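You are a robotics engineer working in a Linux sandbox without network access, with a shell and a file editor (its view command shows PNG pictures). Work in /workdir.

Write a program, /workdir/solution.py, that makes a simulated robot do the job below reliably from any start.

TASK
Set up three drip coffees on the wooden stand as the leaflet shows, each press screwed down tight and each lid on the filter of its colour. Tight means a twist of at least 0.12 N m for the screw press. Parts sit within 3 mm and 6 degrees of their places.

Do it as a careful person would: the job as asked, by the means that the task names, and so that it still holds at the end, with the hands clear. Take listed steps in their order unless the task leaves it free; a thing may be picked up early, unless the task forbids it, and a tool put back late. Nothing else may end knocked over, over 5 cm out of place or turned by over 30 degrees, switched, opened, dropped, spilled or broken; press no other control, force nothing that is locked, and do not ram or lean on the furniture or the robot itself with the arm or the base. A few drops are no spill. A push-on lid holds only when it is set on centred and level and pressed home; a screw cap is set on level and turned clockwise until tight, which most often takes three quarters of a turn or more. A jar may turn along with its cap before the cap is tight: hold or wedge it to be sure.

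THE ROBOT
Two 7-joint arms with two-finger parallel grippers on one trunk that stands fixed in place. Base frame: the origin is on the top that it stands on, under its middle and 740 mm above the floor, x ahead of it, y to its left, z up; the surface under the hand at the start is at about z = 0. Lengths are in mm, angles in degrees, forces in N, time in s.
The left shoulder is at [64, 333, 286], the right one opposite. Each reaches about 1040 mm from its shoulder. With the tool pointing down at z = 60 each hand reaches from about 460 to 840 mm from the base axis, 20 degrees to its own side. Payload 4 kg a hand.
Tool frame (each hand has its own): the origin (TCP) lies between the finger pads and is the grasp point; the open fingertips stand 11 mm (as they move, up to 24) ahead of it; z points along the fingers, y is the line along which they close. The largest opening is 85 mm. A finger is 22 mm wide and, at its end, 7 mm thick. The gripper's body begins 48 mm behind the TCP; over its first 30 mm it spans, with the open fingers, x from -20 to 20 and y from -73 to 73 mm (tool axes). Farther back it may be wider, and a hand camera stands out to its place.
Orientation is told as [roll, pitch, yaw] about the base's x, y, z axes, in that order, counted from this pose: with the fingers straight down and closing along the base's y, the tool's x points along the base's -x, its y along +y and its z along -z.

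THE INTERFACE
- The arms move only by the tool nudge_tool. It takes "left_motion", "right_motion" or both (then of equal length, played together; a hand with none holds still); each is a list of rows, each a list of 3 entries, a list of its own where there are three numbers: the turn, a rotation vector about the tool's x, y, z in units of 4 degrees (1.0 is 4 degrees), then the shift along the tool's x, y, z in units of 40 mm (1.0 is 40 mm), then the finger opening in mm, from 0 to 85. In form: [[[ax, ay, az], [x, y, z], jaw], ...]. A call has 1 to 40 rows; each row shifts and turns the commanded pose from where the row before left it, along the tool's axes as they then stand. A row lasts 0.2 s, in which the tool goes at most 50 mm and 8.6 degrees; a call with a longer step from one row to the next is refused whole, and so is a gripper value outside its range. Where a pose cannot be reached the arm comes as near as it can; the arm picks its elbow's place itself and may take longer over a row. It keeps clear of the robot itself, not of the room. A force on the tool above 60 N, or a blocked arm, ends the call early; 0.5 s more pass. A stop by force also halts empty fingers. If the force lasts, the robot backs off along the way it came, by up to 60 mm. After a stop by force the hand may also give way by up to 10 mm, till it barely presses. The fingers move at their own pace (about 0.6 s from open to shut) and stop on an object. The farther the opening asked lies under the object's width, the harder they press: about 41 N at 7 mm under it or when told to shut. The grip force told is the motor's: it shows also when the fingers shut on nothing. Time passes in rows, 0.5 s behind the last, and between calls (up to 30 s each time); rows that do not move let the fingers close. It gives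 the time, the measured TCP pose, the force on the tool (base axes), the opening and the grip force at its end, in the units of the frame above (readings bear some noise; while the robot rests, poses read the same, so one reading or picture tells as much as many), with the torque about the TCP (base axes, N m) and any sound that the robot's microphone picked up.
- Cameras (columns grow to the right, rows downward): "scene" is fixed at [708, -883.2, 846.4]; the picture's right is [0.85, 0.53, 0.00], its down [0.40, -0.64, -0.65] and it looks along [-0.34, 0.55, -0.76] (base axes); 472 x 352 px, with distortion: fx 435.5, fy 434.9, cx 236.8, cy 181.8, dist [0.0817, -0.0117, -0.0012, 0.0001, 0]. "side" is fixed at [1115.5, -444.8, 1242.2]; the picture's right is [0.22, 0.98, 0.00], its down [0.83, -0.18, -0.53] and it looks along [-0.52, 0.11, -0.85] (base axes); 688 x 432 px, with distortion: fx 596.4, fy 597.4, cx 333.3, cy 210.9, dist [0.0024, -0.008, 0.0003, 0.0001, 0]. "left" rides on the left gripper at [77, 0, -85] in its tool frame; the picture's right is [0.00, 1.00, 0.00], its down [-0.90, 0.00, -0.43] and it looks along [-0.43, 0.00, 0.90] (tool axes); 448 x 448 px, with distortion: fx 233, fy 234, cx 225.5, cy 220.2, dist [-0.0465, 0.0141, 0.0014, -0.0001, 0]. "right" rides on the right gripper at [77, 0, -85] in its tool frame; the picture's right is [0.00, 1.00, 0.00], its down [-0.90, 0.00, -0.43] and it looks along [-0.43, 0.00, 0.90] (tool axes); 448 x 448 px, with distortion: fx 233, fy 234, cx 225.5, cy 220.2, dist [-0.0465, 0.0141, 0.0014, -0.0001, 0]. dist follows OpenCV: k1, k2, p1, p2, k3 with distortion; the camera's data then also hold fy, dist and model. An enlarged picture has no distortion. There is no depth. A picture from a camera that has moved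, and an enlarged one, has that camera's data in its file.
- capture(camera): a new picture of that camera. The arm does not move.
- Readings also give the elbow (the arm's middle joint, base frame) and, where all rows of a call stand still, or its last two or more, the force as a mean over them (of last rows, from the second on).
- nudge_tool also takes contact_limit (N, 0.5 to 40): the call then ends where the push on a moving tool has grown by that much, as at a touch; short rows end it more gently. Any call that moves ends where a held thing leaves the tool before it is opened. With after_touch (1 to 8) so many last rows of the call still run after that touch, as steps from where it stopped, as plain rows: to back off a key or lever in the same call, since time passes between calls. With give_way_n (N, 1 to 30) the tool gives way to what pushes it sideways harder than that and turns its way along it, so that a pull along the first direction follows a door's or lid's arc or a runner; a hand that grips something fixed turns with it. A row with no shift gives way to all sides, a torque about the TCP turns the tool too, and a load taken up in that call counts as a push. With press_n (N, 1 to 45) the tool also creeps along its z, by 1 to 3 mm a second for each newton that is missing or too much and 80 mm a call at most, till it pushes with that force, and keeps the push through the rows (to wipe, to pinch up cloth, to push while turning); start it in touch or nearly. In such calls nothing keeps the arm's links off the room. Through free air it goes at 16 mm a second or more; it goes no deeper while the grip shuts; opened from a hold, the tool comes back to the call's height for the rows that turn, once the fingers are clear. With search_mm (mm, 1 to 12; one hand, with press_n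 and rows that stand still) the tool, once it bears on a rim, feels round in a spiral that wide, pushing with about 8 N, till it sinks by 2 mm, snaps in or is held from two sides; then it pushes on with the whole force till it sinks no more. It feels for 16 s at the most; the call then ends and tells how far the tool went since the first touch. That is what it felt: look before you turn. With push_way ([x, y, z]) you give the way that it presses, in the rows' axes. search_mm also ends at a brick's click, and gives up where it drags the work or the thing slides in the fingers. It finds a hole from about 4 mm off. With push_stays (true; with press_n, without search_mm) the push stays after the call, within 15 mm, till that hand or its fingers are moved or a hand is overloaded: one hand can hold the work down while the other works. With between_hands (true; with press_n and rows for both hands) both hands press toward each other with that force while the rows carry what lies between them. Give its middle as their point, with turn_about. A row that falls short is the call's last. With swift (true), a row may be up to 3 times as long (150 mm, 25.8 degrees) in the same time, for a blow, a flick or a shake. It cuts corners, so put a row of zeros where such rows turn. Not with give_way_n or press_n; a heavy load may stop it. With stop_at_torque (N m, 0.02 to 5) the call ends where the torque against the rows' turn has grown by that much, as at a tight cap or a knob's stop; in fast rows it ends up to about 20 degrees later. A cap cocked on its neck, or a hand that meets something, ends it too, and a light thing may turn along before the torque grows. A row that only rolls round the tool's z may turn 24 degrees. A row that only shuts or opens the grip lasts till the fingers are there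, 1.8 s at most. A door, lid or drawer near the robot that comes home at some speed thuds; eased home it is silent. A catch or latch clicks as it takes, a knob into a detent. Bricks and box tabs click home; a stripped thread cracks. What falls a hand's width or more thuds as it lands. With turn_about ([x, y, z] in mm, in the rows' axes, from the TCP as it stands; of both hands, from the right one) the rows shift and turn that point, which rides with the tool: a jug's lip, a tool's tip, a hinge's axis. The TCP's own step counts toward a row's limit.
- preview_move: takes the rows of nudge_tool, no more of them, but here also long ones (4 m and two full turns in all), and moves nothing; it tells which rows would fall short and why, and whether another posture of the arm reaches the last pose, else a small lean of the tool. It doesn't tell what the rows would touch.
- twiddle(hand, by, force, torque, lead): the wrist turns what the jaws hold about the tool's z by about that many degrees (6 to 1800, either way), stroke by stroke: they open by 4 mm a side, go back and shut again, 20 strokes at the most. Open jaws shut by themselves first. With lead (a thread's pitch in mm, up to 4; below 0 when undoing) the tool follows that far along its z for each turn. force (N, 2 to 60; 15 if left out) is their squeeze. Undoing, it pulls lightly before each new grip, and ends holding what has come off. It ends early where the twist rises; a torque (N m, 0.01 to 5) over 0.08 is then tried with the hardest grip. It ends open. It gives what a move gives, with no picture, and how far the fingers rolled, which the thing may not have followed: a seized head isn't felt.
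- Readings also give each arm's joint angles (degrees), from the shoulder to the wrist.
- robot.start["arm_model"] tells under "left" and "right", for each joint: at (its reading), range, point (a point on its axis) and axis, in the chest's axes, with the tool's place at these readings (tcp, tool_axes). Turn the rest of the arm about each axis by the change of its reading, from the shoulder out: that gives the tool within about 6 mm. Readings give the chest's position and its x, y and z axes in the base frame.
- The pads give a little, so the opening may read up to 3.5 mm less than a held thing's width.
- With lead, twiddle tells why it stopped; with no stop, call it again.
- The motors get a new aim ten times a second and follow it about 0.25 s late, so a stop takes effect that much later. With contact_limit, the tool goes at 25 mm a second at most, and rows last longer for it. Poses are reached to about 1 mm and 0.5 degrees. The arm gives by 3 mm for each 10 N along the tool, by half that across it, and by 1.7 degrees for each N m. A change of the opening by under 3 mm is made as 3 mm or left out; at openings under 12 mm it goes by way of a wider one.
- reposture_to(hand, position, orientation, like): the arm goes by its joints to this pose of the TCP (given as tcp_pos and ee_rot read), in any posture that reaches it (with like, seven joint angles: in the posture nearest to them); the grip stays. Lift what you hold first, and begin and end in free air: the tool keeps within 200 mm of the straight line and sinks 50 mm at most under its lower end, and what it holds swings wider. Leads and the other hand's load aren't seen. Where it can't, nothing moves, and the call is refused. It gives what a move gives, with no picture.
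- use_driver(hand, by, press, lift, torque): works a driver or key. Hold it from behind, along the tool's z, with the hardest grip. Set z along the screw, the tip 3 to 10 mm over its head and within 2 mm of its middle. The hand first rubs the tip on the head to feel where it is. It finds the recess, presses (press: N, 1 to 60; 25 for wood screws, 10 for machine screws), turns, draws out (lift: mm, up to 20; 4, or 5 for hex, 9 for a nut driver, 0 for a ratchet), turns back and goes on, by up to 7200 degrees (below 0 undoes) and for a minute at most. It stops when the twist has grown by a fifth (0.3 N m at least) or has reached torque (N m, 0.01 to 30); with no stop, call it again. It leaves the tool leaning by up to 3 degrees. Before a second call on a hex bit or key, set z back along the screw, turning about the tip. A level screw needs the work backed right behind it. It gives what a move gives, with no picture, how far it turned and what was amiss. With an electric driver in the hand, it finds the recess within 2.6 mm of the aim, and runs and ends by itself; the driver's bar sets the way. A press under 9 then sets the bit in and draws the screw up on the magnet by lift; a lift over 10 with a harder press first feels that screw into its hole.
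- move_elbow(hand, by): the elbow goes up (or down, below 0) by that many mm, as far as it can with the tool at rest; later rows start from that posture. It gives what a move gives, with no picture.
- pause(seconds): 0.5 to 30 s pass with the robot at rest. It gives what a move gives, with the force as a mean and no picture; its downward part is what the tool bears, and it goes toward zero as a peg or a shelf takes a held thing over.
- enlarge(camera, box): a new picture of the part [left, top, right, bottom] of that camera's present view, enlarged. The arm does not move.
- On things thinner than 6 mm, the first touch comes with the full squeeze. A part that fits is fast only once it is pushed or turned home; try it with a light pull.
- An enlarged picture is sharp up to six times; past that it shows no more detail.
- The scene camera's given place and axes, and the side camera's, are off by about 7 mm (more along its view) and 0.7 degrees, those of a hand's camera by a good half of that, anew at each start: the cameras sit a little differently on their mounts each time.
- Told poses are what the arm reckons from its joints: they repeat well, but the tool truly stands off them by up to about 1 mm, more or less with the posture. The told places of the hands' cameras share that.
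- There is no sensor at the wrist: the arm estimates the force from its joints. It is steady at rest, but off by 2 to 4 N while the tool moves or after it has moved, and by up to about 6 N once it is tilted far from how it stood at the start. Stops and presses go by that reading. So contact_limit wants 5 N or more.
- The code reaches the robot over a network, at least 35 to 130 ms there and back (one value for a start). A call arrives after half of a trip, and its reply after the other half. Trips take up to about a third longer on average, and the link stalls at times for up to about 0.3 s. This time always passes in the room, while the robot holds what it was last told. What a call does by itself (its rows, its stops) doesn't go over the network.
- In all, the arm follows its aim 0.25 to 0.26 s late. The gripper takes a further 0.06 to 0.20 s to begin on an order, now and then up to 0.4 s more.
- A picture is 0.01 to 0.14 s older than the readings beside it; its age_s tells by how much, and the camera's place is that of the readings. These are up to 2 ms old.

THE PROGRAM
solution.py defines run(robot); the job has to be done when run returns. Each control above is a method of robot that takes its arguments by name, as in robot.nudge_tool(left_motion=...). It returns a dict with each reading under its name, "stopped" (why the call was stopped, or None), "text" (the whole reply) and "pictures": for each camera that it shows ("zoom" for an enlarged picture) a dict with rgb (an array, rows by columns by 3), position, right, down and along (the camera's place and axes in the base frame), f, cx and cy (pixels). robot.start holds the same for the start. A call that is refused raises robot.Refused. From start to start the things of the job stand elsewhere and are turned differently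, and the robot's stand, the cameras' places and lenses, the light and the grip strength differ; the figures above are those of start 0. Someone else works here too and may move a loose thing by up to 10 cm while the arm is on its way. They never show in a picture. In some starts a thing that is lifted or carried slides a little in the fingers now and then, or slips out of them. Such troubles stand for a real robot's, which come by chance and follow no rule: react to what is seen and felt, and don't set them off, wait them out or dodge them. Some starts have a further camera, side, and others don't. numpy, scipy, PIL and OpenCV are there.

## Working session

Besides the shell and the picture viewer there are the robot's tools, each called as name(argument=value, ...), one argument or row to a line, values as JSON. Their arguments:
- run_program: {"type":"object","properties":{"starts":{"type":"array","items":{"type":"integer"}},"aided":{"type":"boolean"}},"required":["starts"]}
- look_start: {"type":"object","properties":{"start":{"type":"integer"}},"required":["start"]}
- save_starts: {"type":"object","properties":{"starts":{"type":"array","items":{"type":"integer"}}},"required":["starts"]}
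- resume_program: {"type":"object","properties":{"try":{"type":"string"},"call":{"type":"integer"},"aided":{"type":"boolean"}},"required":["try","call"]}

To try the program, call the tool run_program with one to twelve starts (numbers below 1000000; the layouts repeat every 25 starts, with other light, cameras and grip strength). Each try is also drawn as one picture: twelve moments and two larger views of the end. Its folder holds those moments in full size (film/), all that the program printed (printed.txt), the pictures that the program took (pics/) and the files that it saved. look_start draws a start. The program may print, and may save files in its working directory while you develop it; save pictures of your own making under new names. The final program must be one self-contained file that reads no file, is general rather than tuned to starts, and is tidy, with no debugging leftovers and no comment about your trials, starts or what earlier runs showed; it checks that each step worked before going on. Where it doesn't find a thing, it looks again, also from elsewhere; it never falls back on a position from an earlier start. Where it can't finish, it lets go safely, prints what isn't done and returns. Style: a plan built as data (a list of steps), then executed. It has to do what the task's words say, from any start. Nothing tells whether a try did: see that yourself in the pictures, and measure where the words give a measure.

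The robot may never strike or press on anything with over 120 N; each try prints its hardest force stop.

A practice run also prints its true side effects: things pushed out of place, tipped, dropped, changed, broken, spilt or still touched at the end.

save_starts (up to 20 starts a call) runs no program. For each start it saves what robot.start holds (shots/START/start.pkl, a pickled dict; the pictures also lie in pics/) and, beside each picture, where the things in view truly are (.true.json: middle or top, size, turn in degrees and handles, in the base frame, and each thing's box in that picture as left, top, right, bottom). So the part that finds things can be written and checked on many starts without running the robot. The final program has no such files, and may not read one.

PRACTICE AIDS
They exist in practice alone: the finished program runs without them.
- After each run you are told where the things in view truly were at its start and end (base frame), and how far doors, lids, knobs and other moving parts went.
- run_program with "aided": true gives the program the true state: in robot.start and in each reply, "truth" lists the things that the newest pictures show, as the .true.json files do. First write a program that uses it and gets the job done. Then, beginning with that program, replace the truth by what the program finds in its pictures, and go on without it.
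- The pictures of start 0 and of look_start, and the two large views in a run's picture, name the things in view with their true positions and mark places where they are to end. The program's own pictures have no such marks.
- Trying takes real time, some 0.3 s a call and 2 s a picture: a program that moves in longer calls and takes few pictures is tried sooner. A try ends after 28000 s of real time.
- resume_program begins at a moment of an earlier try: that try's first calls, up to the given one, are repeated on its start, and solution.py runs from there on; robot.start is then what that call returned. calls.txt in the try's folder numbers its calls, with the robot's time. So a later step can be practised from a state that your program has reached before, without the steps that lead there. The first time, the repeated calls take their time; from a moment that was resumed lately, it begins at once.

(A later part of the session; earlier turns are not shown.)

```bash
cd /workdir && sed -n 262,600p src/p4_job.py
```

```text
                + [name for name in itertools.product(KINDS, COLOURS) if name[0] not in PALE_KINDS and name not in names])

    def look_round(self, arm, view):
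        """Notes new things in a whole picture, and forgets those that have left."""
        for thing in [thing for thing in self.room.things if not thing.placed]:
            points = apply(thing.pose, ring(18, KINDS[thing.kind].rings[0][1], count=24)[:, :3])
            if view.shows(points).all() and view.look_up("table", points).mean() > 0.85:
                self.room.things.remove(thing)
        for spot in spot_things(view):
            if not self.room.is_taken(spot.pose) and view.shows(spot.pose[:3, 3]):
                thing = identify(arm.zoom(hull(*spot.body, 14)), spot)
                if thing and not self.room.is_taken(thing.pose):
                    self.room.add(thing)
                    arm.spotted.append((thing, view.pose))

    def measure(self, arm, thing, reach, slack=STANDING, depth=4):
        """A thing's pose from an enlarged picture; it has to be within reach of where it is expected."""
        view = arm.zoom(hull(*thing.body, reach + 4))
        hiders = [body for body in self.room.bodies(thing) if apart(body[0], thing.pose) > 20]
        if arm.load:
            hiders.append((arm.pose @ inv(arm.load.hold), KINDS[arm.load.thing.kind].radius + 3, 30))
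        if thing.astray_on_stand:
            pose = find_seated(view, thing.kind, thing.pose)
        else:
            steps = span(reach, 1)
            pose = find_part(view, thing.kind, grid_of_poses(thing.pose, steps, steps, span(depth, 2)), slack, hiders)
        if pose is None:
            raise Missing(f"the {thing} is not where it was", thing)
        return view, pose

    def tour(self, *places):
        """Yields arms with whole pictures, from over these places and then from all round the table."""
        for place, twist in itertools.product(places, (70, -70)):
            with suppress(Trouble):
                arm = self.camera_over(place * [1, 1, 0] + 280 * UP, twist)
                yield arm, arm.look()
        for name, *values in VIEWPOINTS:
            arm = self.arms[name]
            arm.jaw = OPEN
            with suppress(Trouble):
                self.visit(arm, [arm.from_polar(*values)])
                yield arm, arm.look()

    def survey(self):
        """Looks over the table till the stand, the leaflet and all parts are known."""
        room, views = self.room, list(self.first_views)
        for arm, view in self.tour():
            views.append(view)
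            if room.stand is None and len(views) > 3:
                pose, agreement = find_stand(views)
                room.stand = pose if agreement > 0.62 else None
            if self.colours is None:
                self.read_leaflet(views)
            self.look_round(arm, view)
            if room.stand is not None and self.colours and not self.missing():
                return
        if room.stand is None or self.colours is None:
            raise Trouble("the stand or the leaflet is not to be seen")

    def search(self, *places):
        """Looks for the parts that have gone astray, standing or fallen, first near these places."""
        examined = []
        for count, (arm, view) in enumerate(self.tour(*places)):
            self.look_round(arm, view)
            for kind, colour in self.missing():
                for patch in spot_patches(view, kind, colour):
                    point = apply(patch, [(0, 0, LIES[kind][0].middle)])
                    known = self.room.is_taken(patch) or any(behind(view, point, *body) for body in self.room.bodies())
                    if not known and (kind, colour) in self.missing() and all(apart(patch, old) > 30 for old in examined):
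                        examined.append(patch)
                        with suppress(Trouble):
                            self.examine(kind, colour, patch)
            if count == 1:
                self.search_stand()
            if not self.missing():
                return

    def examine(self, kind, colour, place):
        """Looks from straight above whether a part lies on its side near a place."""
        arm = self.camera_over(place[:3, 3] + 170 * UP)
        pose = find_fallen(arm.zoom(hull(place, 85, 40)), kind, colour, place)
        if pose is None:
            self.look_round(arm, arm.look())
        else:
            self.room.add(Thing(kind, colour, pose))

    def search_stand(self):
        """Looks whether a lost part has landed in one of the places on the stand."""
        for (kind, colour), (slot, stack) in itertools.product(self.missing(), enumerate(self.stacks)):
            if kind not in stack and SEATS[kind].below in ("stand", *stack) and (kind, colour) in self.missing():
                thing = Thing(kind, colour, self.seat_of(kind, slot))
                with suppress(Trouble):
                    arm = self.camera_over(thing.pose[:3, 3] + (KINDS[kind].height + 100) * UP)
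                    thing.pose = self.measure(arm, thing, 6)[1]
                    self.room.add(thing)

    def read_leaflet(self, views):
        leaflet = find_leaflet(views)
        if leaflet is None:
            return
        self.colours, self.room.leaflet = read_colour_order(views, leaflet), leaflet
        self.room.wall = max(LEAFLET_DEPTH + 10, *(apply(inv(leaflet), arm.shoulder)[1] + 90 for arm in self.arms.values()))
        for arm in self.arms.values():
            first, *farther = map(arm.resting, REST_BEARINGS[arm.name])
            clear = itertools.takewhile(lambda pose: self.room.clearance(arm.balls(pose)[8:]) > 25, farther)
            arm.rests = [first, *clear][::-1]

    def calibrate(self, name):
        """Finds how a hand camera sits on its mount, from views of one part from several sides."""
        arm = self.arms[name]

        def poses_over(thing):
            top = thing.pose[:3, 3] + (KINDS[thing.kind].height + 50) * UP
            poses = [arm.over(top, -100), arm.over(top + 110 * UP), arm.over(top + 40 * UP) @ frame((-85, 0, 0)),
                     arm.over(top), arm.over(top, 100)]
            clear = ([shifted(pose, rise * UP) for rise in (0, 30, 60)] for pose in poses)
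            return [next((pose for pose in column if self.gap(arm, pose) > 15), None) for column in clear]

        things = [thing for thing in self.room.things if thing.colour and not thing.placed]
        things.sort(key=lambda thing: (self.looked_at.count(str(thing)), thing.kind != "filter",
                                       abs(norm((thing.pose[:3, 3] - arm.shoulder)[:2]) - 400)))
        thing = next((thing for thing in things if all(pose is not None for pose in poses_over(thing))), None)
        if thing is None:
            raise Trouble(f"the {name} camera has no part to look at")
        self.looked_at.append(str(thing))
        sightings = []
        for pose in poses_over(thing):
            self.visit(arm, [pose])
            view, seen = self.measure(arm, thing, 26, np.array([20, 20, 10, 1.5, 1.5, 0.01]), 14)
            seen = seen @ frame(yaw=yaw_of(thing.pose) - yaw_of(seen))
            edges = visible_edges(view, KINDS[thing.kind].edges, seen, [(seen, *KINDS[thing.kind].core)])
            sightings.append((view, find_edges(view, edges, seen, 0.6)))
        correction, left_over = solve_mounting(sightings, thing.pose)
        if left_over > 0.45:
            raise Trouble(f"the {name} camera's views do not agree")
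        arm.mount = arm.mount @ correction
        for thing, camera in arm.spotted:
            thing.pose = level(camera @ correction @ inv(camera) @ thing.pose, 0)

    def measure_stand(self):
        """Measures the stand from above; what stands on it has moved with it."""
        room, views = self.room, []
        placed = [thing for thing in room.things if thing.placed]
        arm = self.arms["left" if self.arms["right"].load else "right"]
        for height in (240, 320, 380):
            self.hover_over(arm, room.stand[:3, 3] + height * UP)
            views.append(arm.look())
            fits = []
            for guess in (room.stand, same_way(find_stand(views)[0], room.stand)):
                carried = [(guess @ inv(room.stand) @ thing.pose, *thing.body[1:]) for thing in placed]
                fits.append(fit_stand(views[-1], guess, carried + room.bodies(*placed)))
            pose, agreement = max(fits, key=lambda fit: fit[1])
            if agreement > 0.45:
                for thing in placed:
                    thing.pose = pose @ inv(room.stand) @ thing.pose
                room.stand = pose
                return
        raise Trouble("the stand is not where it was")

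    def find_front(self):
        """Turns the stand's frame so that the label lies on the side of -y."""
        self.measure_stand()
        for turn in (0, 180):
            stand = same_way(self.room.stand, self.room.leaflet) @ frame(yaw=turn)
            if self.shows_label(self.arms["right"], stand):
                self.room.stand = stand
                return
        raise Trouble("the stand's label is not to be seen")

    def shows_label(self, arm, stand):
        x, z = np.meshgrid(span(45, 1.5), span(5, 2.5) + STAND_TOP / 2)
        face = apply(stand, np.c_[x.ravel(), np.full(x.size, -STAND_HALF[1] - 1), z.ravel()])
        poses = (stand @ tool_pose((along, -STAND_HALF[1] - out, 200), 90 + turn)
                 for turn in (0, 40, -40, 80, -80) for out in (60, 90) for along in (0, 60, -60))
        poses = [pose for pose in poses if self.gap(arm, pose) > 15]
        for pose in poses[::len(poses) // 3 + 1]:
            self.visit(arm, [pose])
            view = arm.zoom(face)
            shown = view.shows(face) & ~np.any([behind(view, face, *body) for body in self.room.bodies()], axis=0)
            if shown.mean() > 0.4:
                return view.look_up("pale", face[shown]).mean() > 0.35
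        return False

    # moving parts

    def seat_of(self, kind, slot):
        below = self.stacks[slot].get(SEATS[kind].below)
        return level(below.pose if below else self.room.stand @ frame((HOLLOWS[slot], 0, 0)), SEATS[kind].height)

    def ease(self, arm, pose, load, spare, rise):
        """How well a hand gets down to a grasp and up again; NO_WAY if it does not."""
        strain = arm.posture(pose)[2]
        if strain > 1 or tilt_of(pose @ FINGERS_DOWN) > 75:
            return NO_WAY
        poses = pose, shifted(pose, rise * UP), arm.raised(pose, 120)
        gap = min(self.gap(arm, there, spare, load.grip.opening) for there in poses)
        return min(gap, 25) - 40 * strain ** 3 - abs(arm.polar(pose)[3]) / 20 if gap > 3 else NO_WAY

    def best_delivery(self, arm, load, slot):
        """The ease and the yaw of the best way to set a part in its place."""
        kind = load.thing.kind
        seat, spare = self.seat_of(kind, slot)[:3, 3], [load.thing, *self.stacks[slot].values()]
        return max((self.ease(arm, frame(seat, yaw) @ load.hold, load, spare, load.hover), yaw) for yaw in ANY_TURN)

    def tried_before(self, arm, grasp):
        """The cost of a grasp that is like earlier ones which came to nothing."""
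        return sum(8 + 20 * (norm(turn_between(old, grasp)) < 40) for hand, old in self.grasps
                   if hand is arm and apart(old, grasp) < 20)

    def choose(self, things, slot):
        """The best hand, part and grasp for a place on the stand."""
        options = []
        for pitch in PITCHES:
            for arm, grip in itertools.product(self.arms.values(), GRIPS[things[0].kind]):
                hold = grip.hold(pitch)
                delivery, _ = self.best_delivery(arm, Load(things[0], grip, hold, 0), slot)
                for thing, turn in itertools.product(things, grip.turns):
                    load = Load(thing, grip, hold, turn)
                    ease = delivery + self.ease(arm, load.grasp, load, self.room.around(thing), HOVER)
                    if ease > NO_WAY:
                        cost = 1.5 * abs(pitch) + 8 * (arm.name == "left") + 15 * GRIPS[thing.kind].index(grip)
                        cost += self.tried_before(arm, load.grasp) - 99 * thing.astray_on_stand
                        options.append((ease - cost, arm, load))
            if options and max(option[0] for option in options) > 30 - 1.5 * abs(pitch):
                break
        if not options:
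            raise Trouble(f"no hand gets at the {things[0]}")
        _, arm, load = max(options, key=lambda option: option[0])
        self.grasps.append((arm, load.grasp))
        return arm, load

    def take(self, arm, load):
        """Looks at a part from ever closer, grips it and lifts it."""
        thing = load.thing
        arm.jaw = OPEN
        self.visit(arm, [arm.raised(load.grasp, rise) for rise in (120, 170, 80)])
        self.look_round(arm, arm.look())
        for reach, opening in ((12, OPEN), (4, load.grip.opening)):
            pose = same_way(self.measure(arm, thing, reach)[1], thing.pose)
            thing.pose = level(pose, thing.pose[2, 3]) if tilt_of(pose) < 3 else pose
            if thing not in self.room.things or self.ease(arm, load.grasp, load, self.room.around(thing), HOVER) == NO_WAY:
                raise Trouble(f"the {thing} needs another grasp")
            arm.jaw = opening
            self.travel(arm, shifted(load.grasp, HOVER * UP))
        self.lift(arm, load)

    def lift(self, arm, load):
        """Sinks to a grasp from above it, grips the part and lifts it."""
        thing = load.thing
        if arm.feel(load.grasp, 5):
            raise Missing(f"the fingers met something on their way to the {thing}", thing)
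        if not load.grip.fits(arm.set_jaw(load.grip.shut)):
            arm.set_jaw(load.grip.opening)
            raise Missing(f"the fingers did not get the {thing}", thing)
        self.room.things.remove(thing)
        arm.load = load
        arm.move(shifted(arm.aim, HOVER * UP))

    def free_places(self, thing):
        """Roomy places for a fallen part, near its own; they lie between those where parts have been."""
        here, spots = thing.body[0][:3, 3], np.array(self.room.spots)
        places, free = np.vstack([here, *(spots[:, None] + spots) / 2]), []
        room = np.minimum(self.room.distances(places, [thing]), norm(places, axis=1) - 80)
        for k in (0, *np.argsort(norm(places - here, axis=1) / 15 - np.minimum(room, 110))):
            if room[k] > 55 and all(norm(places[k] - place) > 70 for place in free):
                free.append(places[k])
        return free[:9]

    def landings(self, thing):
        """Yields merits and poses for a fallen part: on its foot or, less good, lying where it is easy to take."""
        kind = thing.kind
        lie, grip = LIES[kind][0], SIDE_GRIPS[kind][0]
        again = Load(thing, grip, grip.hold(45 - lie.tilt), 0)
        for place, yaw in itertools.product(self.free_places(thing), range(0, 360, 30)):
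            for tilt in SETTLING_TILTS[kind]:
                yield -tilt / 5, frame(place + 28 * np.sin(np.radians(tilt)) * UP, yaw, tilt)
            grasp = frame(place, yaw) @ lying(kind, lie.tilt, lie.middle) @ again.hold
            ease = max(self.ease(arm, grasp, again, [thing], HOVER) for arm in self.arms.values())
            if ease > NO_WAY:
                yield ease - 60, frame(place, yaw) @ lying(kind, min(tilt_of(thing.pose), lie.tilt + 25), lie.middle)

    def side_grasps(self, arm, thing):
        """Yields the merits and loads of the grasps by which a hand gets at a fallen part."""
        for grip in SIDE_GRIPS[thing.kind]:
            for turn, pitch in itertools.product(grip.turns, grip.pitches):
                half = frame(yaw=180 * round(turn / 180))
                load = Load(thing, grip, half @ grip.hold(-pitch * half[0, 0]), wrap(turn, 180))
                ease = self.ease(arm, load.grasp, load, [thing], HOVER)
                if ease > NO_WAY:
                    yield ease - abs(load.turn) / 2 - self.tried_before(arm, load.grasp), load

    def choose_side_grasp(self, thing):
        """The best hand and grasp for a fallen part, and the hand's poses for setting it down, the best first."""
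        landings, options = list(self.landings(thing)), []
        for arm in self.arms.values():
            for (taking, load), (merit, pose) in itertools.product(self.side_grasps(arm, thing), landings):
                end = pose @ load.hold
                ease = self.ease(arm, shifted(end, 12 * UP), load, [thing], HOVER)
                if ease > NO_WAY:
                    way = apart(load.grasp, end) / 30 + norm(turn_between(load.grasp, end)) / 8
                    options.append((taking + merit + ease - way, arm, load, end))
        if not options:
            raise Trouble(f"no hand gets at the fallen {thing}")
        options.sort(key=lambda option: -option[0])
        _, arm, load, _ = options[0]
        self.grasps.append((arm, load.grasp))
        return arm, load, [option[3] for option in options if option[2] is load]

    def stand_up(self, thing):
        """Takes a fallen part across its axis, turns it in the air and sets it on its foot."""
        arm, load, ends = self.choose_side_grasp(thing)
        arm.jaw = load.grip.opening
        self.visit(arm, [shifted(load.grasp, (HOVER + rise) * UP) for rise in (20, 50, 80)])
        self.lift(arm, load)
        self.travel(arm, *(shifted(pose, 35 * UP) for pose in ends[:8]))
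        arm.feel(shifted(arm.aim, -43 * UP), 3)
        pose = arm.pose @ inv(load.hold)
        thing.pose = pose if tilt_of(pose) > 60 else level(pose, 0)
        self.let_go(arm)
        if thing.fallen:
            raise Missing(f"the {thing} had to be laid down elsewhere first", thing)

    def measure_load(self, arm):
        """Looks at how the part sits in the fingers; gives its pose."""
        load, kind = arm.load, arm.load.thing.kind
        pose = arm.pose @ inv(load.hold)
        view = arm.zoom(hull(shifted(pose, -load.slack * UP), KINDS[kind].radius, KINDS[kind].height + load.slack, 10))
        pose = find_held(view, kind, pose, load.turn, load.slack)
        if pose is None:
            raise Trouble(f"the {load.thing} does not show in the fingers")
        load.hold = inv(pose) @ arm.pose
        return pose

    def measure_seat(self, arm, slot, yaw):
        """Looks past the held part at what it is to go on."""
        load, kind = arm.load, arm.load.thing.kind
        seat = self.seat_of(kind, slot)
        mouth = seat[:3, 3] + (SEATS[kind].depth + load.hold[2, 3]) * UP
        self.visit(arm, (tool_pose(mouth + rise * UP, yaw + turn) @ frame((-88, 0, 0))
```

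```bash
cd /workdir && cat src/p3_arm.py; cat tmp/mc2.py; sed -n '/def lay/,$p' runs/030_start77/solution.py | head -60
```

```text
# ------------------------------------------------------------------ the arms

UPPER_ARM, FOREARM, WRIST = 421.0, 314.4, 309.5
SPAN = (265.0, 718.0)       # shoulder to wrist, short of the elbow's limits
BEND = (14.0, 112.0)        # between forearm and tool
ROLL, TWIST = 100.0, 152.0  # of the forearm and of the last joint, either way
OPEN = 85.0
GIVE = 0.42                 # mm that a push of 1 N puts between the aim and the tool
STILL = [[0, 0, 0], [0, 0, 0]]


def tip_ahead(opening):
    """How far the fingertips stand ahead of the TCP."""
    return np.interp(opening, [0, 20, 40, 60, 75, 85], [24.5, 24.0, 22.5, 19.0, 15.0, 11.0])


def chain(a, b, radius):
    """Balls (x, y, z, radius) along a line."""
    count = int(norm(np.subtract(b, a)) / radius) + 2
    return np.c_[np.linspace(a, b, count), np.full(count, radius)]


def moved_balls(pose, balls):
    return np.c_[apply(pose, balls[:, :3]), balls[:, 3]]


def hand_balls(opening):
    """Balls that fill the fingers, the gripper, its cameras and the wrist (tool frame)."""
    half, tip = opening / 2, tip_ahead(opening)
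    finger = [(-7, half + 4, tip - 4, 4), (7, half + 4, tip - 4, 4), (0, half + 7, tip - 14, 8),
              (0, half + 7, tip - 26, 10), (0, half + 12, tip - 42, 14), (0, half / 2 + 32, -40, 16),
              (0, half / 5 + 48, -72, 18), (0, 20, -62, 20), (58, 28, -155, 24)]
    body = [(0, 0, -100, 42), (-46, 0, -108, 24), (80, 0, -100, 22)]
    return np.vstack([finger, np.multiply(finger, [1, -1, 1, 1]), body,
                      chain([0, 0, -145], [0, 0, -WRIST], 48)])


REST_BEARINGS = {"right": (-35, -52, -70), "left": (-20, 0, 18, 35, 52, 70)}
MAST = np.vstack([[(0, 0, 25, 56), (-5, 0, 100, 50), (-110, 0, 900, 100)],
                  chain([0, 0, 130], [-150, 0, 800], 28)])


def tool_pose(place, yaw, pitch=0.0):
    """The fingers point down; with a positive pitch their tips lean to the camera's side."""
    return frame(place, yaw, pitch) @ FINGERS_DOWN


def line(start, goal):
    """Poses along a straight way."""
    shift, swing = goal[:3, 3] - start[:3, 3], turn_between(start, goal)
    count = int(max(norm(shift) / 30, norm(swing) / 7)) + 1
    return [shifted(start @ small_move(np.r_[0, 0, 0, swing * share]), shift * share)
            for share in np.arange(1, count + 1) / count]


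class Arm:
    """One arm: its readings, its camera, what it can reach, and its moves."""

    def __init__(self, robot, name, readings):
        self.robot, self.name, self.readings = robot, name, readings
        model = robot.start["arm_model"][name]
        self.shoulder = np.array([*model["point"][0][:2], readings["chest position"][2]])
        self.twist_sign = -np.sign(np.dot(model["axis"][6], np.array(model["tool_axes"])[:, 2]))
        self.lens = robot.start["pictures"][name]
        self.mount = inv(self.pose) @ camera_pose(self.lens)
        self.aim, self.jaw, self.load = self.pose, OPEN, None
        self.rests = [self.resting(REST_BEARINGS[name][0])]     # the farthest out of the way first
        self.idle_twists = []                                   # what it reads with nothing to turn
        self.spotted = []                                       # things, with where its camera was

    def reading(self, what):
        return np.array(self.readings[f"{self.name}_{what}"], float)

    @property
    def pose(self):
        return frame(self.reading("tcp_pos"), *self.reading("ee_rot")[::-1]) @ FINGERS_DOWN

    @property
    def twist(self):
        return self.reading("wrist_torque")[2]

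    # what it sees

    def view(self, picture):
        return View(picture, self.pose, self.mount, float(self.reading("width")))

    def look(self):
        return self.view(self.call("capture", camera=self.name)["pictures"][self.name])

    def zoom(self, points):
        """An enlarged picture of these points."""
        pixels = pinhole(self.lens, self.pose @ self.mount, points)
        size = np.array(self.lens["rgb"].shape[1::-1])
        half = int(np.clip(np.ptp(pixels, axis=0).max(), size.min() / 6, size.min()) / 2)
        middle = np.clip((pixels.min(axis=0) + pixels.max(axis=0)) / 2, half, size - half).astype(int)
        box = np.r_[middle - half, middle + half].tolist()
        return self.view(self.call("enlarge", camera=self.name, box=box)["pictures"]["zoom"])

    # what it can reach

    def polar(self, pose):
        """Bearing and radius of the wrist, height of the TCP, twist, pitch and roll of a pose."""
        wrist = pose[:3, 3] - WRIST * pose[:3, 2] - self.shoulder
        roll, pitch, yaw = Rotation.from_matrix((pose @ FINGERS_DOWN)[:3, :3]).as_euler("xyz", degrees=True)
        bearing = heading(wrist)
        return np.array([bearing, norm(wrist[:2]), pose[2, 3], wrap(yaw - bearing - 180), pitch, roll])

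    def from_polar(self, bearing, radius, height, twist=0.0, pitch=0.0, roll=0.0):
        """The pose with these values, drawn in or pushed out as far as the arm needs."""
        pose = frame((0, 0, height), bearing + twist + 180, pitch, roll) @ FINGERS_DOWN
        rise = height - WRIST * pose[2, 2] - self.shoulder[2]
        radius = np.clip(radius, *np.sqrt(np.maximum(np.square(SPAN) - rise ** 2, 1.0)) + [0.01, -0.01])
        way = np.array([np.cos(np.radians(bearing)), np.sin(np.radians(bearing))])
        pose[:2, 3] = self.shoulder[:2] + radius * way + WRIST * pose[:2, 2]
        return pose

    def raised(self, pose, by):
        return self.from_polar(*self.polar(pose) + [0, 0, by, 0, 0, 0])

    def resting(self, bearing):
        return self.from_polar(bearing, 290, 370)

    def over(self, place, twist=0.0):
        """The upright pose at a place; with no twist the camera is on the far side."""
        return tool_pose(place, heading(place - self.shoulder) + 180 + twist)

    def posture(self, pose):
        """Elbow, wrist and strain with the elbow up; a strain over 1 is out of reach."""
        wrist = pose[:3, 3] - WRIST * pose[:3, 2]
        reach, way = norm(wrist - self.shoulder), unit(wrist - self.shoulder)
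        along = np.clip((UPPER_ARM ** 2 - FOREARM ** 2 + reach ** 2) / (2 * reach), -UPPER_ARM, UPPER_ARM)
        elbow = self.shoulder + along * way + np.sqrt(UPPER_ARM ** 2 - along ** 2) * unit(UP - way * way[2])
        forearm = pose[:3, :3].T @ unit(wrist - elbow)
        hinge = pose[:3, :3].T @ unit(np.cross(UP, way))
        bend = np.degrees(np.arccos(np.clip(forearm[2], -1, 1)))
        roll = heading([np.cross(hinge, forearm)[2], hinge[2]])
        strain = max(abs(2 * reach - sum(SPAN)) / np.ptp(SPAN), abs(2 * bend - sum(BEND)) / np.ptp(BEND),
                     abs(roll) / ROLL, abs(heading(forearm)) / TWIST, abs(heading(way)) / 150)
        return elbow, wrist, strain

    def column(self):
        return chain(self.shoulder * [1, 1, 0], self.shoulder, 50)

    def links(self, pose):
        elbow, wrist, _ = self.posture(pose)
        return np.vstack([chain(self.shoulder + 60 * UP, elbow, 52), chain(elbow, wrist, 50)])

    def balls(self, pose):
        return np.vstack([self.column(), self.links(pose), moved_balls(pose, hand_balls(OPEN))])

    def sweep(self, goal, height, pull=0.0):
        """Poses that swing round the shoulder to a goal, at least so high and drawn in halfway by so much."""
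        first, last = self.polar(self.pose), self.polar(goal)
        felt = self.twist_sign * self.reading("joint angles")[6]
        first[3] = felt + wrap(first[3] - felt)
        corners = [first, first.copy(), (first + last) / 2, last.copy(), last]
        corners[2][1:3] = corners[2][1] - pull, min(first[2], last[2])
        for corner in corners[1:4]:
            corner[2] = max(height, corner[2])
        path = []
        for a, b in zip(corners, corners[1:]):
            arc = np.radians(b[0] - a[0]) * max(a[1], b[1])
            count = int(max(norm([arc, *(b - a)[1:3]]) / 30, norm((b - a)[3:]) / 7)) + 1
            if norm(b - a) > 1:
                path += [self.from_polar(*values) for values in np.linspace(a, b, count + 1)[1:]]
        return path[:-1] + [goal]

    def can_follow(self, path):
        rows = self.rows(path[:-1:len(path) // 39 + 1] + path[-1:], step=1e4, turn=1e4)
        return "fall short" not in self.robot.preview_move(**{f"{self.name}_motion": rows})["text"]

    # its moves

    def rows(self, path, step=45.0, turn=8.0):
        rows, here = [], self.aim
        for goal in path:
            shift, swing = goal[:3, 3] - here[:3, 3], turn_between(here, goal)
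            count = int(max(norm(shift) / step, norm(swing) / turn)) + 1
            axes, each = here[:3, :3], Rotation.from_rotvec(swing / count, degrees=True).as_matrix()
            for _ in range(count):
                rows.append([list(swing / count / 4), list(axes.T @ shift / count / 40), self.jaw])
                axes = axes @ each
            here = goal
        return rows

    def call(self, control, **arguments):
        reply = getattr(self.robot, control)(**arguments)
        self.readings.update(reply)
        return reply

    def play(self, rows, goal, **options):
        """Runs rows that lead to a goal; returns why they stopped early, or None."""
        for at in range(0, len(rows), 40):
            stopped = self.call("nudge_tool", **{f"{self.name}_motion": rows[at:at + 40]}, **options)["stopped"]
            if stopped:
                break
        # Rows count from the arm's own aim, which the readings follow only to within a step of its motors.
        miss = np.r_[apply(inv(goal), self.pose[:3, 3]), turn_between(goal, self.pose)]
        arrived = not stopped and abs(miss).max() < 1.2
        self.aim = goal @ small_move(0.3 * miss) if arrived else self.pose
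        return stopped

    def move(self, *path):
        """Moves through free air, and gently with a part in the fingers."""
        rows = self.rows(path, 16.0, 7.0) if self.load else self.rows(path)
        stopped = self.play(rows + [STILL + [self.jaw]], path[-1])
        if stopped:
            raise Trouble(f"the {self.name} arm was stopped: {stopped}")

    def settle(self, goal):
        """Moves to a near pose, as exactly as the motors can."""
        for _ in range(3):
            self.move(goal)
            if norm(self.pose[:3, 3] - goal[:3, 3]) < 0.7 and norm(turn_between(self.pose, goal)) < 0.5:
                return
        if norm(self.pose[:3, 3] - goal[:3, 3]) > 2.0:
            raise Trouble(f"the {self.name} arm does not reach its aim")

    def feel(self, goal, step):
        """Moves gently till the goal or a touch; says whether it touched."""
        return bool(self.play(self.rows([goal], step), goal, contact_limit=7))

    def set_jaw(self, opening):
        self.jaw = float(opening)
        self.play([STILL + [self.jaw]], self.aim)
        return float(self.reading("width"))

    def lift_elbow(self, leeway):
        """Brings back an elbow that has wandered to the side."""
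        if norm(self.reading("elbow") - self.posture(self.pose)[0]) > leeway:
            self.call("move_elbow", hand=self.name, by=300)

"""parts that have rolled against something"""
import sys; sys.path.insert(0,'/workdir/tmp')
from mc import *
def surface(kind):
    R={'glass':[(27,0),(30,42),(33,85)],'filter':[(28,0),(44.5,7),(31,30),(31,60)],'press':[(26,0),(26,3),(6,15),(8,46)],'lid':[(26,0),(32.5,7),(27,15),(8,33)]}[kind]
    return np.vstack([ring(r,z,count=24)[:,:3] for r,z in R])
def touch(job,t):
    P=apply(t.pose,surface(t.kind)); room=job.room; lf=room.leaflet
    room.leaflet=None; d=room.distances(P,[t]).min(); room.leaflet=lf
    x,y,z=apply(inv(lf),P).T
    dl=np.max([abs(x)-LEAFLET_HALF,z-LEAFLET_TOP,(z*LEAFLET_RUN-y*LEAFLET_TOP)/np.hypot(LEAFLET_RUN,LEAFLET_TOP)],axis=0).min()
    ds=norm(np.maximum(abs(apply(inv(room.stand),P))-[*STAND_HALF,STAND_TOP],0),axis=1).min()
    dm=min(norm(P[:,:2],axis=1).min()-50,*(norm(P[:,:2]-a.shoulder[:2],axis=1).min()-48 for a in job.arms.values()))
    m=min(d,dl,dm); return m,('leaflet' if m==dl else 'robot' if m==dm else 'stand' if abs(m-ds)<.01 else 'thing')
if __name__=='__main__':
  random.seed(int(sys.argv[2])); np.random.seed(int(sys.argv[2]))
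  B=[base(f'027_start{n}') for n in (50,51,52,53,54,55,56,57,58,59,60,62)]
  for b in B:
    for a in b.arms.values(): a.spotted=[]
  for kind in sys.argv[4:] or KINDS:
    out=[]
    while len(out)<int(sys.argv[3]):
        k=random.randrange(12); slot=random.randrange(3); job,t=staged(B[k],kind,slot)
        p=t.pose[:3,3]+(job.seat_of(kind,slot)[:3,3]-t.pose[:3,3])*random.uniform(0,.7); p=(p+np.random.normal(0,25,3))*[1,1,0]
        fallen=sys.argv[1]=='fallen'; lie=LIES[kind][0]; yaw=random.uniform(0,360)
        t.pose=frame(p,yaw)@(lying(kind,lie.tilt,lie.middle) if fallen else np.eye(4))
        if touch(job,t)[0]<1: continue
        a=np.radians(yaw+90+random.gauss(0,25)); way=np.array([np.cos(a),np.sin(a),0])*random.choice((-1,1))
        for _ in range(40):
            t.pose=shifted(t.pose,2*way); m,what=touch(job,t)
            if m<2.5: break
        else: continue
        t.pose=shifted(t.pose,-way*random.uniform(0,8))
        if fallen: r=can_stand(job,t)
        else:
            try: job.choose([t],slot); r='ok'
            except Trouble: r='none'
        out.append((what,r))
    print(kind,{r:out.count(r) for r in sorted(set(out))},flush=True)
def lay(job, kind, tilt):
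    if any(a.load for a in job.arms.values()): job.put_back()
    things=[t for t in job.room.things if t.kind==kind and not t.fallen]
    side=kind in('glass','filter'); grip=SIDE_GRIPS[kind][0] if side else GRIPS[kind][0]
    best=[]; random.shuffle(things)
    for thing in things:
      for arm in job.arms.values():
        for p in ((-45,45,-55,55) if side else (-29,29)):
            hold=grip.hold(p)
            turns=[(job.ease(arm,Load(thing,grip,hold,turn).grasp,Load(thing,grip,hold,turn),[thing],45),turn) for turn in GRIPS[kind][0].turns]
            turns=[t for t in turns if t[0]>NO_WAY]
            if not turns: continue
            e,turn=max(turns); load=Load(thing,grip,hold,turn)
            for yaw in range(0,360,30):
                z=LIES[kind][0].middle+(3 if side else 35)
                goal=frame((*thing.pose[:2,3],z),yaw,-np.sign(p)*tilt)@frame((0,0,-KINDS[kind].height/2))@hold
                g=job.ease(arm,goal,load,[thing],45)
                if g>NO_WAY: best.append((e+g+random.uniform(0,25),arm,load,goal))
      if best: break
    if not best: return
    _,arm,load,goal=max(best,key=lambda b:b[0]); thing=load.thing
    arm.jaw=OPEN
    job.visit(arm,[arm.over(thing.pose[:3,3]+170*UP,t) for t in (0,45,-45)])
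    thing.pose=level(same_way(job.measure(arm,thing,12)[1],thing.pose),0)
    arm.jaw=grip.opening
    job.visit(arm,[shifted(load.grasp,r*UP) for r in(65,95,125)]); job.lift(arm,load)
    job.travel(arm,*[shifted(b[3],40*UP) for b in sorted(best,key=lambda b:-b[0]) if b[2] is load]); arm.feel(shifted(arm.aim,-40*UP),5)
    arm.set_jaw(OPEN); arm.load=None
    arm.move(shifted(arm.aim,100*UP))
    job.search(arm.pose[:3,3])
def invert(job):
    for thing in [t for t in job.room.things if t.fallen and t.kind=='filter' and tilt_of(t.pose)<120]:
        best=[]
        for arm in job.arms.values():
            for e,load in job.side_grasps(arm,thing):
                if load.grip.height!=31 or abs(tilt_of(load.hold@FINGERS_DOWN)-105)>1: continue
                for yaw in range(0,360,30):
                    goal=frame(thing.body[0][:3,3],yaw)@lying('filter',158,48)@load.hold
                    g=job.ease(arm,goal,load,[thing],45)
                    if g>NO_WAY: best.append((e+g,arm,load,goal))
        if not best: return
        _,arm,load,goal=max(best,key=lambda b:b[0]); arm.jaw=OPEN
        job.visit(arm,[shifted(load.grasp,r*UP) for r in(65,95,125)]); job.lift(arm,load)
        job.travel(arm,*[shifted(b[3],40*UP) for b in sorted(best,key=lambda b:-b[0]) if b[2] is load]); arm.feel(shifted(arm.aim,-40*UP),5)
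        arm.set_jaw(OPEN); arm.load=None
        arm.move(arm.aim@frame((0,0,-70))); arm.move(shifted(arm.aim,60*UP))
        job.search(goal[:3,3])
def again(job):
    for t in [t for t in job.room.things if t.fallen]:
        was=round(tilt_of(t.pose)); job.stand_up(t)
        arm=job.camera_over(t.pose[:3,3]+170*UP); t.pose=level(job.measure(arm,t,12)[1],0)
        print('  stood up',t,was)
    if job.missing(): print('missing',job.missing()); job.missing=lambda:[]
L=[('filter',101),('filter',101)]
PLAN=PLAN[:3]+[st for i,a in enumerate(L) for st in [('lay '+a[0],i,lay,a)]+[('invert',i,invert,())]*(a[1]==101)+[('again',i+10,again,())]]
TRIES=3

_said=set()
def print(*a):
    t=' '.join(map(str,a))[:70]
```

```bash
cd /workdir && cat tmp/mc.py; cat replay.py; cat mk.sh; cat src/dev_rec.py; ls tmp/st_*
```

```text
import sys,time,pickle,os,copy,random,itertools; sys.path.insert(0,'/workdir'); sys.path.insert(0,'/workdir/tmp')
from why import *
from final import *
def base(run):
    f=f'/workdir/tmp/st_{run}.pkl'
    if not os.path.exists(f):
        old=F.PLAN
        def stop(job): raise F.Trouble('stop here')
        F.PLAN=old[:4]+[('x',None,stop,())]
        job,_=replay(run,9999,'stop here'); F.PLAN=old
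        for a in job.arms.values(): a.robot=None
        job.first_views=[]
        pickle.dump(job,open(f,'wb'))
    return pickle.load(open(f,'rb'))
def staged(job,kind,slot):
    job=copy.deepcopy(job)
    for k in KINDS:
        for s in range(3):
            L=job.room.loose(k,'' if k in PALE_KINDS else job.colours[s]); t=random.choice(L)
            if (k,s)==(kind,slot): return job,t
            t.pose=job.seat_of(k,s); t.placed=True; job.stacks[s][k]=t
def can_stand(job,thing):
    L=list(job.landings(thing)); res='none' if L else 'noplace'
    for arm in job.arms.values():
        for m,load in job.side_grasps(arm,thing):
            if res=='none': res='noland'
            for mm,p in L:
                if job.ease(arm,shifted(p@load.hold,12*UP),load,[thing],HOVER)>NO_WAY:
                    if tilt_of(p)<60: return 'ok'
                    res='relay'
    return res
if __name__=='__main__':
  random.seed(int(sys.argv[2])); np.random.seed(int(sys.argv[2]))
  B=[base(f'027_start{n}') for n in (50,51,52,53,54,55,56,57,58,59,60,62)]
  for kind in KINDS:
    out=[]
    while len(out)<int(sys.argv[3]):
        k=random.randrange(12); slot=random.randrange(3); job,t=staged(B[k],kind,slot)
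        p=t.pose[:3,3]+(job.seat_of(kind,slot)[:3,3]-t.pose[:3,3])*random.uniform(0,.6); p=(p+np.random.normal(0,40,3))*[1,1,0]
        fallen=sys.argv[1]=='fallen'; lie=LIES[kind][0]
        t.pose=frame(p,random.uniform(0,360))@(lying(kind,lie.tilt,lie.middle) if fallen else np.eye(4))
        need={'glass':40,'filter':42,'press':26,'lid':30}[kind] if fallen else KINDS[kind].radius
        room=min(job.room.distances(p[None],[t])[0]+0,norm(p)-60,norm(p-job.arms['left'].shoulder*[1,1,0])-60,norm(p-job.arms['right'].shoulder*[1,1,0])-60)
        if room<need: continue
        if fallen: r=can_stand(job,t)
        else:
            try: job.choose([t],slot); r='ok'
            except Trouble: r='none'
        out.append(r)
        if r not in('ok','relay'):
            n=min((x for x in job.room.things if x is not t),key=lambda x:apart(x.pose,frame(p)))
            print('  ',kind,r,'lay',k,p[:2],'room %.0f'%room,'near',n,n.placed,round(apart(n.pose,frame(p))),'stand',(inv(job.room.stand)@frame(p))[:2,3],'leaf',(inv(job.room.leaflet)@frame(p))[:2,3],flush=True)
    print(kind,{r:out.count(r) for r in set(out)},flush=True)
"""replays a logged run through final.py; returns the Job as it stands when call `upto` is asked for or the step `until` begins"""
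import sys; sys.path.insert(0,'/workdir')
import final as F, numpy as np
from data import loadlog
class Done(BaseException): pass
class Mock:
    class Refused(Exception): pass
    def __init__(s,L,upto): s.L=L; s.start=L[0][2]; s.n=0; s.upto=upto
    def __getattr__(s,name):
        def f(**kw):
            if s.n>=s.upto: raise Done(name)
            if s.L[s.n+1][0]!=name: print('diverged at',s.n+1,name,s.L[s.n+1][0]); raise Done(name)
            s.n+=1; return s.L[s.n][2]
        return f
def replay(d,upto,stop_at_trouble=None):
    m=Mock(loadlog('/workdir/runs/'+d),upto); box={}
    at=F.attempt
    def attempt(robot,action,*a):
        if a and isinstance(a[0],F.Job): box['job']=a[0]
        r=at(robot,action,*a)
        if r and stop_at_trouble and stop_at_trouble in r.args[0]: box['trouble']=r; raise Done('trouble')
        return r
    F.attempt=attempt
    try: F.run(m)
    except Done as e: print('stopped at',m.n,e)
    finally: F.attempt=at
    return box['job'],box.get('trouble')
def frames(tr):
    tb=tr.__traceback__; out={}
    while tb: out[tb.tb_frame.f_code.co_name]=tb.tb_frame.f_locals; tb=tb.tb_next
    return out
#!/bin/sh
cd /workdir
cat src/p1_head.py src/p2_see.py src/p3_arm.py src/p4_job.py > final.py
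if [ "$1" = final ]; then cp final.py solution.py; else cat final.py src/dev_rec.py > solution.py; fi
python3 -c "import ast;ast.parse(open('solution.py').read())"


# ---- dev recorder
import pickle as _pk, builtins as _bi, time as _tm
class _Rec:
    def __init__(s,robot):
        s._r=robot;s.start=robot.start;s.Refused=robot.Refused;s.log=[('start',{},robot.start)];s.f=open('lines.txt','w');s.n=0;s.truth=None
    def note(s,*a): _bi.print(*a,file=s.f,flush=True)
    def __getattr__(s,name):
        def f(**kw):
            r=getattr(s._r,name)(**kw);s.n+=1
            s.log.append((name,kw,{k:v for k,v in r.items() if k!='truth' or name in('capture','enlarge')}))
            if name in('capture','enlarge'): s.truth=r.get('truth')
            h='left' if 'left_motion' in kw or kw.get('hand')=='left' else 'right'
            opt={k:v for k,v in kw.items() if 'motion' not in k}
            if h+'_tcp_pos' in r and name not in('capture','enlarge','preview_move'):
                ex={k:v for k,v in r.items() if not k.startswith(('left','right','chest','stopped ')) and k not in('t','text','pictures','truth','arm_model') and v is not None}
                s.note(s.n,name[:5],h[0],len(kw.get(h+'_motion',[])),opt or '','t',r['t'],r[h+'_tcp_pos'],r[h+'_ee_rot'],'F',r[h+'_ft_force'],'Tz',r[h+'_wrist_torque'][2],'w',r[h+'_width'],r[h+'_finger_force'],'q',[round(v) for v in r[h+'_joint angles']][2::2],str(ex)[:170] if ex else '')
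            elif name!='preview_move' or 'fall short' in r['text']: s.note(s.n,name,opt,r['text'][:200].replace('\n',' ') if name=='preview_move' else '')
            return r
        return f
    def save(s):
        for _,_,r in s.log:
            r['pictures']={k:dict(p,rgb=cv2.imencode('.png',p['rgb'])[1].tobytes()) for k,p in r.get('pictures',{}).items()}
        _pk.dump(s.log,open('log.pkl','wb'))
_run=run
def _pose(p): return f"[{p[0,3]:.1f},{p[1,3]:.1f},{p[2,3]:.1f}] yaw {yaw_of(p):.0f} tilt {tilt_of(p):.1f}"
def _instrument(rec):
    G=globals()
    def tru(p,kind):
        T=[t for t in rec.truth or [] if t['name'].endswith(kind) and norm(np.array(t['centre'][:2])-p[:2,3])<30]
        return ''.join(f" TRUE {t['centre'][:2]} z{t['foot_top_z'][0]} yaw {t['yaw']} tilt {t['tilt']}" for t in T)
    def wrapf(owner,name,show,before=None):
        f=owner[name] if isinstance(owner,dict) else getattr(owner,name)
        def g(*a,**k):
            if before: rec.note('##',name,before(a))
            r=f(*a,**k)
            if show: rec.note('  #',name,show(a,r))
            return r
        owner.__setitem__(name,g) if isinstance(owner,dict) else setattr(owner,name,g)
    wrapf(G,'locate',lambda a,r:f"{a[1]} {_pose(r[0])} agree {r[1]:.2f}"+tru(r[0],a[1]))
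    wrapf(G,'locate_holes',lambda a,r:_pose(r[0])+f" n {r[1]}"+tru(r[0],'press'))
    wrapf(G,'identify',lambda a,r:f"spot {a[1]} {a[1].pose[:2,3]} -> {r}")
    wrapf(G,'ear_turn',lambda a,r:f"{wrap(yaw_of(a[1])+(np.nan if r is None else r),180):.1f}"+tru(a[1],'filter'))
    wrapf(G,'solve_mounting',lambda a,r:f"{r[0][:3,3].round(2)} {turn_between(np.eye(4),r[0]).round(2)} misfit {r[1]:.3f}")
    wrapf(Job,'choose',lambda a,r:f"{r[0].name} {r[1].thing} {_pose(r[1].thing.pose)} w {r[1].grip.width} polar {r[0].polar(r[1].grasp).round()}")
    wrapf(G,'find_fallen',lambda a,r:f"{a[1]} at {a[3][:2,3]} "+('None' if r is None else _pose(r@frame((0,0,KINDS[a[1]].height/2)))+tru(r@frame((0,0,KINDS[a[1]].height/2)),a[1])))
    wrapf(Job,'choose_side_grasp',lambda a,r:f"{r[0].name} {r[1].thing} polar {r[0].polar(r[1].grasp).round()} -> {r[0].polar(r[2][0]).round()} {_pose(r[2][0]@inv(r[1].hold))} of {len(r[2])}")
    wrapf(Job,'stand_up',None,lambda a:f"{a[1]} {_pose(a[1].pose)}")
    wrapf(Job,'measure_seat',lambda a,r:_pose(r))
    wrapf(Job,'measure_load',lambda a,r:'hold '+str(a[1].load.hold[:3,3].round(1)))
    wrapf(Job,'shows_label',lambda a,r:f"{_pose(a[2])} {r}")
    wrapf(Driver,'tighten',None,lambda a:np.mean(a[0].arm.idle_twists[-30:]).round(3))
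    wrapf(G,'fit_stand',lambda a,r:_pose(r[0])+f' agree {r[1]:.2f}'+tru(r[0],'stand'))
    wrapf(Driver,'align',None,lambda a:a[1])
    wrapf(Driver,'centre',None,lambda a:a[0].cup.pose[:2,3].round(1))
    at=G['attempt']
    def attempt(robot,action,*a):
        rec.note('###',action.__name__,a[1:] if a and isinstance(a[0],Job) else '','cpu',round(_tm.process_time()))
        r=at(robot,action,*a)
        if r: rec.note('### TROUBLE',r.args[0])
        return r
    G['attempt']=attempt
def run(robot):
    rec=_Rec(robot);_instrument(rec)
    try: _run(rec)
    finally: rec.save()
tmp/st_027_start50.pkl
tmp/st_027_start51.pkl
tmp/st_027_start52.pkl
tmp/st_027_start53.pkl
tmp/st_027_start54.pkl
tmp/st_027_start55.pkl
tmp/st_027_start56.pkl
tmp/st_027_start57.pkl
tmp/st_027_start58.pkl
tmp/st_027_start59.pkl
tmp/st_027_start60.pkl
tmp/st_027_start62.pkl
```

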